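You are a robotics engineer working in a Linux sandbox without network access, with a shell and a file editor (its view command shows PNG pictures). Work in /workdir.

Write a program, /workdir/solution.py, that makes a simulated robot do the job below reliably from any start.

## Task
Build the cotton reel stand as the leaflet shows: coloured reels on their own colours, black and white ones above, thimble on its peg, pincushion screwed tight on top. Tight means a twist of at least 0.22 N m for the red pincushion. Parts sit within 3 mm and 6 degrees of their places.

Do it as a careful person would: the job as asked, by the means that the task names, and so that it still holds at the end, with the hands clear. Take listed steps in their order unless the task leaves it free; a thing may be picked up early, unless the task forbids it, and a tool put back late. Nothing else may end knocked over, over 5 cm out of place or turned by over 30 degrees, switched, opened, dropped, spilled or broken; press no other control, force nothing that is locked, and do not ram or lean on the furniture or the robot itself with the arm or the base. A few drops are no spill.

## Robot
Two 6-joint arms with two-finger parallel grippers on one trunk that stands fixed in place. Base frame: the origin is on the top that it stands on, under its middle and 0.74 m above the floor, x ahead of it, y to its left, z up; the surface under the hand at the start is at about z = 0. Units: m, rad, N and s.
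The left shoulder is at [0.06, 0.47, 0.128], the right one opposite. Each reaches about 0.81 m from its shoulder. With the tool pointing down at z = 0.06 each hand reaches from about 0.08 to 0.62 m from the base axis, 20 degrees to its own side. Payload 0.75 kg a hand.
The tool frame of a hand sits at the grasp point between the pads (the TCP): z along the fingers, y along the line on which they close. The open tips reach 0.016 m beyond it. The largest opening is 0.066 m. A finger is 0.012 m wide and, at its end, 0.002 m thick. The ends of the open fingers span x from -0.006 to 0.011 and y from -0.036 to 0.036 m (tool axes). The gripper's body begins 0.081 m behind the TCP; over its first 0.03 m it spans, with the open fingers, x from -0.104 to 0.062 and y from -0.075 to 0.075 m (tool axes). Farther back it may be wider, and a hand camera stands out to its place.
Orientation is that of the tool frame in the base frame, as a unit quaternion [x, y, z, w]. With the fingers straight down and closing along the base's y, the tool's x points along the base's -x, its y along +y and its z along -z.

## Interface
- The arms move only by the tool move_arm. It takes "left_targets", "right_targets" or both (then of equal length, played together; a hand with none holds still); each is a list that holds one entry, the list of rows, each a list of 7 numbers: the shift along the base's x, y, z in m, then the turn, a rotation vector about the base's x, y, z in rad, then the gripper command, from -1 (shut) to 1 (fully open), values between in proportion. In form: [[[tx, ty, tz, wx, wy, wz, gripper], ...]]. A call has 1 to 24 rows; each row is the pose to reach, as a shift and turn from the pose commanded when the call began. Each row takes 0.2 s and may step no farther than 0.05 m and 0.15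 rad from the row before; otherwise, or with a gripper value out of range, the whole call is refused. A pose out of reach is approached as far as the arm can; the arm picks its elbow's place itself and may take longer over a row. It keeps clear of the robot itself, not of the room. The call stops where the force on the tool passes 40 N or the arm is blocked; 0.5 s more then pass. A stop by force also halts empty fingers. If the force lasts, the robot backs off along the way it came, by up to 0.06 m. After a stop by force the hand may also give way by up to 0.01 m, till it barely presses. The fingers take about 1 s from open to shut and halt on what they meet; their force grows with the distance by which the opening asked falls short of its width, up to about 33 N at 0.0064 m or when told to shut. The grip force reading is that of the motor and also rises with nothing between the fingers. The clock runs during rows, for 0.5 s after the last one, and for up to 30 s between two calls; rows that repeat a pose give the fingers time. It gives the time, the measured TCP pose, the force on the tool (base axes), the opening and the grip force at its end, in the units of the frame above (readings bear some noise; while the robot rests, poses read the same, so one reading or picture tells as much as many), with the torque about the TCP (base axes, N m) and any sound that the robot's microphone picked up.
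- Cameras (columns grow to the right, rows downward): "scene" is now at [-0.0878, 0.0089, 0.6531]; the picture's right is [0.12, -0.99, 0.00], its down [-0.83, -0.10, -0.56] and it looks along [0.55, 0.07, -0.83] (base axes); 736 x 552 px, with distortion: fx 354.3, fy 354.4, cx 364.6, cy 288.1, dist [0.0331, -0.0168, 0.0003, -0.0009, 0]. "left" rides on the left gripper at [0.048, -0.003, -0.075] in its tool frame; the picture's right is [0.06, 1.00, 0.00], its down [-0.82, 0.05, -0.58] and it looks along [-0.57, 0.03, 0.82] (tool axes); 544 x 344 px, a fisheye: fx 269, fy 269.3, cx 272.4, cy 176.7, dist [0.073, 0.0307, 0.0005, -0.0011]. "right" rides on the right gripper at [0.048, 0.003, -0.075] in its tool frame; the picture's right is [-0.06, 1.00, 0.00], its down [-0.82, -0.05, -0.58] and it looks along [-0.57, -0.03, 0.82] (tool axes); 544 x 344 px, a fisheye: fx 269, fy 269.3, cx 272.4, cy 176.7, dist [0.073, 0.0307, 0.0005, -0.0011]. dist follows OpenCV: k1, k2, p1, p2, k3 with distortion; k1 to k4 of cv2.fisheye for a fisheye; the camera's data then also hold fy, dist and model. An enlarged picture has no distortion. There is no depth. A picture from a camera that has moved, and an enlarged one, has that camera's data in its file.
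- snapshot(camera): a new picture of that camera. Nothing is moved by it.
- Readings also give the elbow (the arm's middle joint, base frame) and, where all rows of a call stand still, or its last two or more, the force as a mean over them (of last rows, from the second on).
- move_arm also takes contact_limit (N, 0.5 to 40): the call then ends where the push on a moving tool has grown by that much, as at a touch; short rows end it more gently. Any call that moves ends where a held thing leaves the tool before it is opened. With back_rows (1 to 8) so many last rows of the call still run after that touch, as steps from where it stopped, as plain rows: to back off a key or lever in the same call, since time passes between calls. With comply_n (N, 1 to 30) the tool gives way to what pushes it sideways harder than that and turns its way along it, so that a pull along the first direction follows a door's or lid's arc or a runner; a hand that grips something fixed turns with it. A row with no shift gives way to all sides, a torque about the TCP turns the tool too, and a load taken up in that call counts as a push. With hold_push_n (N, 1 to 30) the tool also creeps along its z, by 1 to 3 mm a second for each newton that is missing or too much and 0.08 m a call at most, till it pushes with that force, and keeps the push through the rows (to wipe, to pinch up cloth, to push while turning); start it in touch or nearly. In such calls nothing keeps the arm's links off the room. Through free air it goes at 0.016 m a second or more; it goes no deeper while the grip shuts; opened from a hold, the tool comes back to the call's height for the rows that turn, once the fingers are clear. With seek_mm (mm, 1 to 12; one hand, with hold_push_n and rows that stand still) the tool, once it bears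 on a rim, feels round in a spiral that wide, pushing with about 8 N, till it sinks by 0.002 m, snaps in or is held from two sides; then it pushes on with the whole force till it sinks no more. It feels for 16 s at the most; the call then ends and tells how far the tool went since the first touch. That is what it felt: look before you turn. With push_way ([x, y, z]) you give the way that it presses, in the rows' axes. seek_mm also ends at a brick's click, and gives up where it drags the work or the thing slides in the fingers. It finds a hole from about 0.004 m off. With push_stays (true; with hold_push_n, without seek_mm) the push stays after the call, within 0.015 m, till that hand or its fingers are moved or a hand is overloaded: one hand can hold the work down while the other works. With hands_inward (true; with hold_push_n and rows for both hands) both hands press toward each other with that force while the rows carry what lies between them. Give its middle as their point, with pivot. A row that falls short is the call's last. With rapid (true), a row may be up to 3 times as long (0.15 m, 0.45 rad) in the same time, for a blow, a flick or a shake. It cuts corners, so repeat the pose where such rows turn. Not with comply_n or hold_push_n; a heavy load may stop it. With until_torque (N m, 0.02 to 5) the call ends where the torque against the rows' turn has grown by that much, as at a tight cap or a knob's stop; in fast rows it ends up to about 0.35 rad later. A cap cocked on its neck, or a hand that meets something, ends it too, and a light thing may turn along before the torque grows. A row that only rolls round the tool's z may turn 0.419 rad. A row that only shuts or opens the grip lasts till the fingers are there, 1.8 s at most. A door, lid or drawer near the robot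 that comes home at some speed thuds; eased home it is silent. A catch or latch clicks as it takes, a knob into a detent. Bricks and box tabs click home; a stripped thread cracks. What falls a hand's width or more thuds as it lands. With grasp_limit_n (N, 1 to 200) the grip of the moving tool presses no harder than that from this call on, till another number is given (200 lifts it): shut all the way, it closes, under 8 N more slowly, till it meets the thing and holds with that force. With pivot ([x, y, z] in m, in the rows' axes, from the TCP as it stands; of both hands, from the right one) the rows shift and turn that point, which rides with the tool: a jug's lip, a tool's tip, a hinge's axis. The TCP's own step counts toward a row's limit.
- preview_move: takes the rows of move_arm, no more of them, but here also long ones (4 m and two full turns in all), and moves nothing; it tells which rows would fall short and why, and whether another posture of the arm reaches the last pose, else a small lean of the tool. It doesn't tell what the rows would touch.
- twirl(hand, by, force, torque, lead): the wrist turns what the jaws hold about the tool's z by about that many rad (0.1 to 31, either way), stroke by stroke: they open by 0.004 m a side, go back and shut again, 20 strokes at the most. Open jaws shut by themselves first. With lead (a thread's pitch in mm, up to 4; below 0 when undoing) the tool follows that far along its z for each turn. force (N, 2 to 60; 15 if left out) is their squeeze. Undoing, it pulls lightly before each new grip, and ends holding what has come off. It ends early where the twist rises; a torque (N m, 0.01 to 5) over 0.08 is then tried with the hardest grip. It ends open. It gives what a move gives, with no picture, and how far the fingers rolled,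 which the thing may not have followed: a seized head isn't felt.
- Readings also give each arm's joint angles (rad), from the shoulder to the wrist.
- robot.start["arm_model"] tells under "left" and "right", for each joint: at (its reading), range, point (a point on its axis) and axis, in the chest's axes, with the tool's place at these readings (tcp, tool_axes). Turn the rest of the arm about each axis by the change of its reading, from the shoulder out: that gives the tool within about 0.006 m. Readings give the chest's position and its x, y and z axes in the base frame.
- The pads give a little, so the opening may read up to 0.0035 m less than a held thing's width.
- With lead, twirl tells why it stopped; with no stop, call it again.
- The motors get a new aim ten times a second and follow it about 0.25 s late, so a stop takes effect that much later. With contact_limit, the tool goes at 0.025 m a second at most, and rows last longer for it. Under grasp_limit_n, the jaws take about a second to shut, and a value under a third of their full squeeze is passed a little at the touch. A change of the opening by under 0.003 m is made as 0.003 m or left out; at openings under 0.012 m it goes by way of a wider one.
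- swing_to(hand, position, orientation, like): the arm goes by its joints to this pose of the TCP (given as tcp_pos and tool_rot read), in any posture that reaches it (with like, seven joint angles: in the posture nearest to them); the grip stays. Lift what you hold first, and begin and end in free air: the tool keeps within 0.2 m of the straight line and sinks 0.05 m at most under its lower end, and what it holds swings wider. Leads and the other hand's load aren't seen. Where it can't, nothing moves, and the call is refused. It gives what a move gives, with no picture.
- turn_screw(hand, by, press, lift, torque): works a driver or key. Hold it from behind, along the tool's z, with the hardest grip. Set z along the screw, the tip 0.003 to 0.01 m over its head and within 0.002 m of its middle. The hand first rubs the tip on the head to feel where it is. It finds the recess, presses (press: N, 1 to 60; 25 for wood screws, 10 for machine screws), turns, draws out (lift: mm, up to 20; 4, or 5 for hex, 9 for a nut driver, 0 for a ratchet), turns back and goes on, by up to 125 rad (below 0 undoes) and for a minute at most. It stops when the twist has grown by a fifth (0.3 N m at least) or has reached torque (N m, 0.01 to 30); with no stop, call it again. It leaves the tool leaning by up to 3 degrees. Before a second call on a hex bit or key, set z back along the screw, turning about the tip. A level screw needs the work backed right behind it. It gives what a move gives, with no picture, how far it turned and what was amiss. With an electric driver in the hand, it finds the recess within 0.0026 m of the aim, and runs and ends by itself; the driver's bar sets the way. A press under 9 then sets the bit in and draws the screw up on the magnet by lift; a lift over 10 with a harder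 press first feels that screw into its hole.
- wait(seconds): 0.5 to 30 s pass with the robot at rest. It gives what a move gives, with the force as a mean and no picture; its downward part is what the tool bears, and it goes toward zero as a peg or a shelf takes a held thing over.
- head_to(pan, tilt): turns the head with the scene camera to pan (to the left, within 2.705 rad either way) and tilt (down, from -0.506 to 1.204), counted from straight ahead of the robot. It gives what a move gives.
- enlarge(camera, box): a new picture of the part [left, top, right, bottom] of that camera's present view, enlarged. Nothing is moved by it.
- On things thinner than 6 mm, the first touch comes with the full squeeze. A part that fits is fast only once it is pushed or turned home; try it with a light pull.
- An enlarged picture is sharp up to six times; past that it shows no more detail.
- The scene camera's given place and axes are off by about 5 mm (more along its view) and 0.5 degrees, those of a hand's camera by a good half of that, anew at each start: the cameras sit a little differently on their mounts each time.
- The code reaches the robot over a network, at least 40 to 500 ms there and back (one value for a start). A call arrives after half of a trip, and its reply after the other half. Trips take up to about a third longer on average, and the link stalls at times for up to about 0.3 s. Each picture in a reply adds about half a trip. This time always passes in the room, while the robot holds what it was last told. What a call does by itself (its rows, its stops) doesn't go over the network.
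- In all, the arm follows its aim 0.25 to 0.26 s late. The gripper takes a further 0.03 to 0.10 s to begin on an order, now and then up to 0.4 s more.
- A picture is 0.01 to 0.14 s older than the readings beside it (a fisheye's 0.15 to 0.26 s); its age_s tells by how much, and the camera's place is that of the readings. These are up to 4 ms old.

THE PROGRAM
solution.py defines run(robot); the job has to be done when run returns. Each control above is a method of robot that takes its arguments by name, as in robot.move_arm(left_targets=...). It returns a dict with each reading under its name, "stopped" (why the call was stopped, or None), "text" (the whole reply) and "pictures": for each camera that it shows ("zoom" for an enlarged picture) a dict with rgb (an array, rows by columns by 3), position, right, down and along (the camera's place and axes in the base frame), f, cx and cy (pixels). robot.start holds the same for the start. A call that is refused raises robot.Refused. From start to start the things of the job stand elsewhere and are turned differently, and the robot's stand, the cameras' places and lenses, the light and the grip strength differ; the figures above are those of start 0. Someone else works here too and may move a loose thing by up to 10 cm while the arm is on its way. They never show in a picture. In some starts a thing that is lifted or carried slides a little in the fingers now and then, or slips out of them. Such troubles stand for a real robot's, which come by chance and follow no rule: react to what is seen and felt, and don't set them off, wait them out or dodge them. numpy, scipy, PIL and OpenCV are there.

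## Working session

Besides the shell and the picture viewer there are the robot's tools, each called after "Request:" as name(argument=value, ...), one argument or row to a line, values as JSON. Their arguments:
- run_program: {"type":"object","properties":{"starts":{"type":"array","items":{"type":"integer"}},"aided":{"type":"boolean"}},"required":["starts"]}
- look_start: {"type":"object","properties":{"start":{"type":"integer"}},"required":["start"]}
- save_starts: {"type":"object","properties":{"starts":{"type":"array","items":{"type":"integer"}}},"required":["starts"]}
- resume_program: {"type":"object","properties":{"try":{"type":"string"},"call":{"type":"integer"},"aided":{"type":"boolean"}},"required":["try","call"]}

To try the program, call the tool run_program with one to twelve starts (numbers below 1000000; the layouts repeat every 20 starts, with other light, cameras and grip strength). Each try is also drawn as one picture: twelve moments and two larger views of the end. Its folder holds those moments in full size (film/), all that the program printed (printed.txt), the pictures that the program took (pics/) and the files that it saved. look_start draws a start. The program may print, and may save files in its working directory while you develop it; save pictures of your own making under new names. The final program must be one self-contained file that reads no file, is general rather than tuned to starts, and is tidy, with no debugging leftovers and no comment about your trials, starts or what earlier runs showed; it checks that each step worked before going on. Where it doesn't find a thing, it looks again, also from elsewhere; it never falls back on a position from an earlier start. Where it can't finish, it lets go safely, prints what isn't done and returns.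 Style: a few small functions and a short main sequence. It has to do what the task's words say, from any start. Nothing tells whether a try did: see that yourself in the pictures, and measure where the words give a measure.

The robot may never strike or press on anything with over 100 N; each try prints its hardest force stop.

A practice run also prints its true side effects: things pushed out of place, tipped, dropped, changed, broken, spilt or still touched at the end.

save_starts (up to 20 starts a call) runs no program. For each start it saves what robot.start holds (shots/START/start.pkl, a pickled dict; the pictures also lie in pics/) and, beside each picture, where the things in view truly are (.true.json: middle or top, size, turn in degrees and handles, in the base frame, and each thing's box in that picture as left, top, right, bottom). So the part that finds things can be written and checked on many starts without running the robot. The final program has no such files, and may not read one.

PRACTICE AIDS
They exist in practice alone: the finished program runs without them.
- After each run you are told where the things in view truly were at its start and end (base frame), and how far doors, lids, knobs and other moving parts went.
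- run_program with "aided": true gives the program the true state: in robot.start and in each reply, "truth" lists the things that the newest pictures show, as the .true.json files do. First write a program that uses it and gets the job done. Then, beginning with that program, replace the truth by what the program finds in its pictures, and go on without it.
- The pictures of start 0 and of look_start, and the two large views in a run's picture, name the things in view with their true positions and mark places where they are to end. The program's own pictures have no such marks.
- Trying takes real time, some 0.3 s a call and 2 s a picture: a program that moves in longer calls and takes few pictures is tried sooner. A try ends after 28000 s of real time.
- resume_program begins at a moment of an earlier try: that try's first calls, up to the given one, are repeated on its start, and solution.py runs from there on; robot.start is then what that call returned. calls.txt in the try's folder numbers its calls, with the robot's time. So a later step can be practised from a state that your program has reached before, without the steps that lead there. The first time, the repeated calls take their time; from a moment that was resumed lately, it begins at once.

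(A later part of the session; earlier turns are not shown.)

```bash
cd /workdir && ls dev && wc -l dev/*.py solution.py | tail -40
```

```text
arm.py
base0.py
build.py
cal1.py
cal2.py
cal3.py
cal4.py
cal5.py
cal6.py
cal7.py
cal8.py
cell.py
dbg.py
devlog.py
ed.py
job.py
kin.py
layouts.pkl
mk_layouts.py
mk_layouts2.py
mock.py
mont.py
parts.py
plan.py
plot.py
st.py
stats.py
survey.py
t_col.py
t_find.py
t_load.py
t_spots.py
t_sur.py
vis.py
x_collect.py
x_prev.py
x_res.py
x_screw.py
x_servo.py
   188 dev/arm.py
    46 dev/base0.py
    17 dev/build.py
    57 dev/cal1.py
    21 dev/cal2.py
    16 dev/cal3.py
    35 dev/cal4.py
    27 dev/cal5.py
    33 dev/cal6.py
    68 dev/cal7.py
    22 dev/cal8.py
   193 dev/cell.py
    19 dev/dbg.py
    66 dev/devlog.py
     5 dev/ed.py
   378 dev/job.py
   102 dev/kin.py
    12 dev/mk_layouts.py
    21 dev/mk_layouts2.py
    72 dev/mock.py
    14 dev/mont.py
   188 dev/parts.py
   119 dev/plan.py
    12 dev/plot.py
     7 dev/st.py
    12 dev/stats.py
   161 dev/survey.py
    23 dev/t_col.py
    26 dev/t_find.py
    21 dev/t_load.py
    18 dev/t_spots.py
    20 dev/t_sur.py
   273 dev/vis.py
    17 dev/x_collect.py
    44 dev/x_prev.py
    21 dev/x_res.py
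    46 dev/x_screw.py
    21 dev/x_servo.py
  1662 solution.py
  4103 total
```

```bash
cd /workdir && sed -n 1,420p solution.py
```

```text
import copy
import itertools
from functools import cached_property

import cv2
import numpy as np
from scipy.optimize import linear_sum_assignment
from scipy.spatial.transform import Rotation

UP = np.array([0.0, 0.0, 1.0])


# ---------------------------------------------------------------- poses

def turned(vector):
    return cv2.Rodrigues(np.array(vector, float))[0]


def pose(position=(0, 0, 0), turn=(0, 0, 0)):
    """A 4x4 pose from a position and a rotation vector or matrix."""
    T = np.eye(4)
    T[:3, :3] = turn if np.ndim(turn) == 2 else turned(turn)
    T[:3, 3] = position
    return T


def inverse(T):
    return pose(-T[:3, :3].T @ T[:3, 3], T[:3, :3].T)


def apply(T, points):
    return np.asarray(points) @ T[:3, :3].T + T[:3, 3]


def nudged(T, twist):
    """T shifted by twist[:3] and turned about its own origin by twist[3:]."""
    return pose(T[:3, 3] + twist[:3], turned(twist[3:]) @ T[:3, :3])


def gap(T, start):
    """The twist that nudges start into T."""
    turn = Rotation.from_matrix(T[:3, :3] @ start[:3, :3].T).as_rotvec()
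    return np.r_[T[:3, 3] - start[:3, 3], turn]


def raised(T, height):
    return pose(UP * height) @ T


def flat(T, height=None):
    """The nearest upright pose."""
    yaw = np.arctan2(T[1, 0] - T[0, 1], T[0, 0] + T[1, 1])
    return pose([*T[:2, 3], T[2, 3] if height is None else height], UP * yaw)


def unit(v):
    return v / (np.linalg.norm(v, axis=-1, keepdims=True) + 1e-12)


# ---------------------------------------------------------------- pictures

class View:
    """A picture and its camera; eye is the camera's pose, which may be corrected later."""

    def __init__(self, picture):
        self.data = picture
        axes = np.array([picture['right'], picture['down'], picture['along']], float).T
        self.read = pose(picture['position'], Rotation.from_matrix(axes).as_matrix())
        self.eye = self.read.copy()
        self.rgb = cv2.GaussianBlur(picture['rgb'].astype(np.float32), (0, 0), 0.8)
        self.size = np.array(self.rgb.shape[1::-1])
        self.covers = []

    def pixels(self, points):
        d, local = self.data, apply(inverse(self.eye), points)
        xy = local[..., :2] / np.maximum(local[..., 2:], 1e-3)
        r = np.linalg.norm(xy, axis=-1, keepdims=True) + 1e-9
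        if d.get('model') == 'fisheye':
            a = np.arctan(r)
            xy = xy / r * a * np.polyval([*d['dist'][::-1], 1], a * a)
        elif d.get('model') == 'radial':
            xy = xy * np.polyval([*d['dist'][1::-1], 1], np.minimum(r * r, 2))
        return xy * [d['f'], d.get('fy', d['f'])] + [d['cx'] - 0.5, d['cy'] - 0.5]

    def colours(self, pixels):
        flat = pixels.reshape(len(pixels), -1, 2).astype(np.float32)
        found = cv2.remap(self.rgb, flat, None, cv2.INTER_LINEAR, borderMode=cv2.BORDER_REPLICATE)
        return found.reshape(pixels.shape[:-1] + (3,))

    def shows(self, pixels):
        inside = ((pixels > 3) & (pixels < self.size - 4)).all(axis=-1)
        for hull in self.covers:
            edge = np.roll(hull, -1, axis=0) - hull
            offset = pixels[..., None, :] - hull
            inside &= (edge[:, 0] * offset[..., 1] < edge[:, 1] * offset[..., 0]).any(axis=-1)
        return inside


def tone(rgb):
    """Log colour with the brightness played down, so that steps hardly depend on the light."""
    level = np.log(np.asarray(rgb, np.float32) + 12)
    return 1.5 * level - 1.1 * level.mean(axis=-1, keepdims=True)


# ---------------------------------------------------------------- shapes

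class Shape:
    """Edges to look for (with the colours inside and outside of each) and cylinders that hide things."""

    def __init__(self):
        self.edges, self.sides, self.solids, self.square = [], [], [], False

    def add(self, points, inward, inside, outside):
        step = np.zeros(3) if outside is None else unit(tone(inside) - tone(outside))
        along = unit(np.gradient(points, axis=0))
        self.edges.append(np.hstack(np.broadcast_arrays(points, along, inward, step)))

    def ring(self, r, z, inside=None, outside=None, at=(0, 0), count=36):
        angle = np.arange(-1, count + 1) * 2 * np.pi / count
        out = np.c_[np.cos(angle), np.sin(angle), 0 * angle]
        self.add(r * out + [*at, z], -out, inside, outside)
        self.edges[-1] = self.edges[-1][1:-1]

    def line(self, start, end, inward, inside=None, outside=None, count=8):
        self.add(np.linspace(start, end, count), np.array(inward, float), inside, outside)

    def side(self, low, high, inside=None, outside=None, at=(0, 0), count=8):
        """The outline of a cone between (radius, height) low and high."""
        step = np.zeros(3) if outside is None else unit(tone(inside) - tone(outside))
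        slope = (high[0] - low[0]) / (high[1] - low[1])
        self.sides += [[*at, r, z, slope, sign, *step] for r, z in np.linspace(low, high, count) for sign in (-1, 1)]

    def solid(self, r, low, high, at=(0, 0)):
        self.solids.append([*at, r, low, high])

    def include(self, other, T, with_edges):
        """Add the cylinders of another shape that stands upright at pose T, and maybe its edges."""
        R, lift = T[:3, :3], T[2, 3]
        self.solids += [[*apply(T, [x, y, 0])[:2], r, low + lift, high + lift] for x, y, r, low, high in other.solids]
        if with_edges:
            self.edges += [np.c_[apply(T, e[:, :3]), e[:, 3:6] @ R.T, e[:, 6:9] @ R.T, e[:, 9:]] for e in other.edges]
            self.sides += [[*apply(T, [x, y, 0])[:2], r, z + lift, *rest] for x, y, r, z, *rest in other.sides]

    def outline(self, eye):
        """Rows of point, tangent, inward direction and colour step, as seen from eye."""
        rows = list(self.edges)
        if self.sides:
            table = np.array(self.sides)
            x, y, r, z, slope, sign = table[:, :6].T
            touch = (r - slope * (z - eye[2])) / np.hypot(eye[0] - x, eye[1] - y)
            angle = np.arctan2(eye[1] - y, eye[0] - x) + sign * np.arccos(np.clip(touch, -1, 1))
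            out = np.c_[np.cos(angle), np.sin(angle), 0 * angle]
            rows.append(np.c_[np.c_[x, y, z] + r[:, None] * out, unit(UP + slope[:, None] * out), -out, table[:, 6:]])
        return np.vstack(rows)

    def hides(self, points, eye, swell=0.0):
        if not self.solids:
            return np.zeros(len(points), bool)
        x, y, r, low, high = np.array(self.solids).T[..., None]
        way = eye - points + 1e-9
        dx, dy = points[:, 0] - x, points[:, 1] - y
        ends = np.sort([(low - swell - points[:, 2]) / way[:, 2], (high + swell - points[:, 2]) / way[:, 2]], axis=0)
        t = np.clip(-(dx * way[:, 0] + dy * way[:, 1]) / (way[:, 0] ** 2 + way[:, 1] ** 2 + 1e-12),
                    np.maximum(ends[0], 0), ends[1])
        crossed = np.hypot(dx + t * way[:, 0], dy + t * way[:, 1]) < r + swell
        return (crossed & (ends[1] > 0) & (ends[0] < 1)).any(axis=0)


class Thing:
    """A shape at a pose."""

    def __init__(self, kind, T):
        self.kind, self.pose = kind, T

    def hides(self, points, view):
        back = inverse(self.pose)
        return self.kind.hides(apply(back, points), apply(back, view.eye[:3, 3]), 0.001)

    def posts(self):
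        """Upright cylinders that contain it, as rows of x, y, radius and top."""
        x, y, r, low, high = np.array(self.kind.solids).T
        lean = np.linalg.norm(self.pose[:2, 2])
        levels = np.linspace(high, low, 1 if lean < 0.1 else 4)
        return np.vstack([np.insert(apply(self.pose, np.c_[x, y, z]) + np.outer(lean * r, UP), 2, r, axis=1) for z in levels])


# ---------------------------------------------------------------- fitting shapes to pictures

def visible_edges(view, shape, T, blockers=()):
    """Points, pixels, outward normals and colour steps of the edges that the view can show."""
    eye = apply(inverse(T), view.eye[:3, 3])
    rows = shape.outline(eye)
    points = apply(T, rows[:, :3])
    pixels = view.pixels(points)
    keep = view.shows(pixels) & ~shape.hides(rows[:, :3], eye, -0.0002)
    for other in blockers:
        keep &= ~other.hides(points, view)
    along = unit(view.pixels(apply(T, rows[:, :3] + 1e-4 * rows[:, 3:6])) - pixels)
    normals = along[:, ::-1] * [1, -1]
    inward = view.pixels(apply(T, rows[:, :3] + 1e-4 * rows[:, 6:9])) - pixels
    normals *= np.where((normals * inward).sum(axis=1) > 0, -1, 1)[:, None]
    return points[keep], pixels[keep], normals[keep], rows[keep, 9:], keep


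def edge_match(inner, outer, steps):
    """0 to 1: how much a pair of tones looks like the edge that is looked for."""
    change = inner - outer
    size = np.linalg.norm(change, axis=-1) + 1e-6
    agree = np.where(steps.any(axis=-1), (change * steps).sum(axis=-1) / size, 0.6)
    return size ** 2 / (size ** 2 + 0.12 ** 2) * np.clip(0.25 + 0.9 * agree, 0, 1) ** 1.5


def edge_offsets(view, pixels, normals, steps, spread):
    """For each edge point, how far along its normal the likeliest edge lies, and how good that is."""
    reach = int(2.5 * spread) + 3
    s = np.arange(-reach, reach + 1)
    strip = view.colours(pixels[:, None] + s[:, None] * normals[:, None])
    tones = tone(strip)
    slope = np.linalg.norm(strip[:, 2:] - strip[:, :-2], axis=-1)
    before, here, after = slope[:, :-2], slope[:, 1:-1], slope[:, 2:]
    good = edge_match(tones[:, :-4], tones[:, 4:], steps[:, None]) * ((here >= before) & (here > after))
    good *= 0.6 + 0.4 * here / (here.max(axis=1, keepdims=True) + 1e-6)
    place = s[2:-2] + 0.5 * (before - after) / np.minimum(before - 2 * here + after, -1e-6)
    best = np.arange(len(good)), np.argmax(good * np.exp(-0.5 * (s[2:-2] / spread) ** 2), axis=1)
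    return np.where(good[best] > 0, place[best], 0), good[best]


def refine(view, shape, T, prior, weight, blockers=(), spreads=(5, 4, 3, 2.5, 2, 1.5, 1.5, 1.5)):
    """Pull pose T onto the picture's edges. Gives the pose, its score and the edges' information matrix."""
    score, information = 0.0, np.zeros((6, 6))
    for spread in spreads:
        points, pixels, normals, steps, _ = visible_edges(view, shape, T, blockers)
        if len(points) < 12:
            return T, 0.0, np.zeros((6, 6))
        offsets, good = edge_offsets(view, pixels, normals, steps, spread)
        moved = view.pixels(points[:, None] + 1e-5 * np.eye(3)) - pixels[:, None]
        pull = (moved * normals[:, None]).sum(axis=-1) / 1e-5
        J = np.c_[pull, np.cross(points - T[:3, 3], pull)]
        twist = np.zeros(6)
        for _ in range(3):
            w = good / (1 + ((offsets - J @ twist) / (0.6 * spread)) ** 2) ** 2 / spread ** 2
            information = J.T @ (J * w[:, None])
            twist = np.linalg.solve(information + weight, J.T @ (w * offsets) + weight @ gap(prior, T))
        T = nudged(T, twist)
        score = np.sum(good * np.exp(-0.5 * ((offsets - J @ twist) / 1.2) ** 2)) / (len(good) + 10)
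    return T, score, information


def coarse_shifts(view, shape, T, reach, blockers=(), count=3):
    """The few shifts of the whole outline, within reach pixels, that match the picture best."""
    _, pixels, normals, steps, _ = visible_edges(view, shape, T, blockers)
    if len(pixels) < 12:
        return []
    some = slice(None, None, len(pixels) // 130 + 1)
    pixels, normals, steps = pixels[some, None], normals[some, None], steps[some, None]
    stride = max(1.5, reach / 20)
    line = np.arange(-reach, reach + stride, stride)
    shifts = np.stack(np.meshgrid(line, line), axis=-1).reshape(-1, 2)
    inner, outer = (tone(view.colours(pixels + shifts + k * (1 + stride) * normals)) for k in (-1, 1))
    scores = edge_match(inner, outer, steps).mean(axis=0).reshape(len(line), -1).astype(np.float32)
    peaks = np.flatnonzero(scores == cv2.dilate(scores, np.ones((5, 5))))
    return shifts[peaks[np.argsort(-scores.ravel()[peaks])[:count]]]


def locate(view, shape, prior, spread, reach, blockers=()):
    """Find a shape near its expected pose. spread: the prior's deviations; reach: search radius in metres."""
    weight = np.diag(1 / np.square(spread))
    middle = apply(prior, shape.outline(np.ones(3))[:, :3].mean(axis=0))
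    scale = apply(inverse(view.eye), middle)[2] / view.data['f']
    shifts = [np.zeros(2), *coarse_shifts(view, shape, prior, reach / scale, blockers)]
    yaws = [0, -spread[5], spread[5]] if shape.square else [0]
    starts = [nudged(prior, np.r_[view.eye[:3, :2] @ shift * scale, 0, 0, yaw]) for shift in shifts for yaw in yaws]
    return max((refine(view, shape, T, prior, weight, blockers) for T in starts), key=lambda fit: fit[1])


# ---------------------------------------------------------------- kinematics

JOINTS = [0, 1, 3, 4, 5, 6]


def cross_matrix(v):
    return np.array([[0, -v[2], v[1]], [v[2], 0, -v[0]], [-v[1], v[0], 0]])


class Chain:
    """An arm's kinematics, from the robot's own model."""

    def __init__(self, start, hand):
        model, chest = start['arm_model'][hand], np.array(start['chest position'])
        self.home = np.array(model['at'])[JOINTS]
        self.limits = np.array(model['range'])[JOINTS]
        self.points = np.array(model['point'])[JOINTS] + chest
        self.axes = unit(np.array(model['axis'])[JOINTS])
        self.tool = pose(model['tcp'] + chest, Rotation.from_matrix(np.transpose(model['tool_axes'])).as_matrix())
        upright, (_, self.shoulder, elbow, _, wrist, _), axes = self.links(np.zeros(6))
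        self.lengths = np.linalg.norm([elbow - self.shoulder, wrist - elbow, upright[:3, 3] - wrist], axis=1)
        self.crook, self.sense = np.arctan2(*(elbow - self.shoulder)[::2]), np.sign(axes[0, 2])

    def links(self, q):
        """The tool's pose, and each joint's place and axis."""
        R, shift, points, axes = np.eye(3), np.zeros(3), np.zeros((6, 3)), np.zeros((6, 3))
        for j, angle in enumerate(q - self.home):
            points[j], axes[j] = R @ self.points[j] + shift, R @ self.axes[j]
            R = R @ turned(self.axes[j] * angle)
            shift = points[j] - R @ self.points[j]
        return pose(shift, R) @ self.tool, points, axes

    def forward(self, q):
        return self.links(q)[0]

    def solve(self, T):
        """The joint angles, elbow up, that bring the tool to pose T or else nearest to it."""
        upper, fore, hand = self.lengths
        x, y, z = T[:3, 3] - hand * T[:3, 2] - self.shoulder
        bend = np.arccos(np.clip((x * x + y * y + z * z - upper ** 2 - fore ** 2) / (2 * upper * fore), -1, 1))
        lean = np.arctan2(np.hypot(x, y), z) - np.arctan2(fore * np.sin(bend), upper + fore * np.cos(bend))
        waist = np.arctan2(y, x)
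        M = (turned(UP * waist) @ turned([0, lean + bend, 0])).T @ T[:3, :3]
        waist, roll, spin = self.sense * np.array([waist, np.arctan2(M[1, 2], M[0, 2]), np.arctan2(M[2, 1], -M[2, 0])])
        return np.array([waist, lean - self.crook, bend + self.crook, roll, np.arccos(np.clip(M[2, 2], -1, 1)), spin])

    def jacobian(self, q, about=None):
        T, points, axes = self.links(q)
        return np.c_[np.cross(axes, (T[:3, 3] if about is None else about) - points), axes].T


class Calibration:
    """Kalman filter for the errors of a camera's mount and of the arm that carries it, if any."""

    def __init__(self, chain=None):
        self.chain = chain
        mount, joints, sag, base = [0.003] * 3 + [0.007] * 3, [0.02] * 3 + [0.05] * 3, [0.02] * 3, [0.008, 0.008, 0.001]
        self.cover = np.diag(np.square(mount + joints + sag + base if chain else [0.006] * 3 + [0.01] * 3))
        self.state = np.zeros(len(self.cover))

    def sag_terms(self, q):
        """How the hand's weight bends the shoulder, elbow and wrist."""
        T = self.chain.forward(q)
        return np.diag(self.chain.jacobian(q, apply(T, [0, 0, -0.15]))[2])[:, [1, 2, 4]]

    def offsets(self, q):
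        return self.state[6:12] + self.sag_terms(q) @ self.state[12:15]

    def correction(self, q):
        """Turns a pose as it is read into the true one."""
        return pose(self.state[15:]) @ self.chain.forward(q + self.offsets(q)) @ inverse(self.chain.forward(q))

    def eye(self, view):
        eye = view.read @ pose(self.state[:3], self.state[3:6])
        return self.correction(view.joints) @ eye if self.chain else eye

    def slopes(self, view, about):
        R, none = view.eye[:3, :3], np.zeros((3, 3))
        mount = np.block([[R, cross_matrix(view.eye[:3, 3] - about) @ R], [none, R]])
        if not self.chain:
            return mount
        J = self.chain.jacobian(view.joints + self.offsets(view.joints), about)
        return np.c_[mount, J, J @ self.sag_terms(view.joints), np.eye(6, 3)]

    def noise(self, view, about):
        lever = np.block([[np.eye(3), cross_matrix(view.eye[:3, 3] - about)], [np.zeros((3, 3)), np.eye(3)]])
        return lever @ np.diag(np.square([0.0003] * 3 + [0.001] * 3)) @ lever.T

    def update(self, view, seen, known, information):
        """Take in that a thing known to be at one pose was seen at another."""
        found, before, about = known @ inverse(seen) @ view.eye, self.state, known[:3, 3]
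        noise = np.linalg.inv(information + 1e-2 * np.eye(6)) + self.noise(view, about)
        for _ in range(3):
            H = self.slopes(view, about)
            gain = self.cover @ H.T @ np.linalg.inv(H @ self.cover @ H.T + noise)
            miss = gap(found @ inverse(view.eye) @ known, known)
            self.state = before + gain @ (miss + H @ (self.state - before))
            view.eye = self.eye(view)
        self.cover = self.cover - gain @ H @ self.cover


# ---------------------------------------------------------------- the kit

WOOD, RIM, PALE, PAPER = (165, 130, 85), (205, 165, 110), (215, 190, 135), (205, 200, 185)
MAHOGANY, CHERRY, HOLE, BRASS = (105, 58, 48), (155, 88, 48), (40, 22, 14), (120, 75, 25)
GOLD, SILVER, STEEL, CRIMSON, CUP = (225, 185, 80), (200, 200, 200), (135, 125, 118), (140, 30, 55), (95, 60, 30)
THREADS = {'yellow': (223, 195, 60), 'green': (80, 155, 65), 'teal': (58, 180, 165), 'blue': (62, 87, 177),
           'purple': (140, 77, 166), 'pink': (224, 152, 170), 'red': (210, 55, 57), 'orange': (223, 130, 60),
           'white': (227, 222, 215), 'black': (60, 58, 56)}
SPOTS = {colour: 0.074 * np.array([np.cos(k * np.pi / 4), np.sin(k * np.pi / 4)])
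         for k, colour in enumerate(list(THREADS)[:8])}
TIER_PEGS = [(0.026, 0.026), (-0.026, 0.026), (-0.026, -0.026), (0.026, -0.026)]
THIMBLE_PEG = (0, -0.12)
FOOT_TOP, PEG_TOP, ROD_TOP, THREAD = 0.022, 0.054, 0.174, 0.004


class Kind(Shape):
    """A sort of thing. face: radius and height of its clearest circle; grip: the height at which it is held;
    pad: where that point then lies in the tool frame; floor: the height of its top, if things can lie on it."""

    def __init__(self, name, colour, radius, height, face=None, grip=0.0):
        super().__init__()
        self.name, self.colour, self.radius, self.height, self.face, self.grip = name, colour, radius, height, face, grip
        self.width, self.flips, self.rests, self.pad = 2 * radius, False, [pose()], np.array([0.004, 0, 0.008])
        self.floor = None

    def coloured(self, r, z, spread):
        """Say where its colour shows best and how much that varies."""
        angle = np.arange(12) * np.pi / 6
        self.patch, self.colour_spread = np.c_[r * np.cos(angle), r * np.sin(angle), np.full(12, z)], spread

    def topples(self, flips):
        """Say that it can lie on its side, and whether its two ends are alike."""
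        self.flips = flips
        self.rests.append(pose([-self.height / 2, 0, self.width / 2], [0, np.pi / 2, 0]))

    @cached_property
    def turns(self):
        """The turns that leave it as it is."""
        spins = [pose(turn=UP * spin) for spin in np.radians(range(0, 360, 90 if self.square else 15))]
        return spins + [pose(UP * self.height, [0, np.pi, 0]) @ spin for spin in spins if self.flips]

    def outline(self, eye):
        if not self.flips or eye[2] > self.height / 2:
            return super().outline(eye)
```

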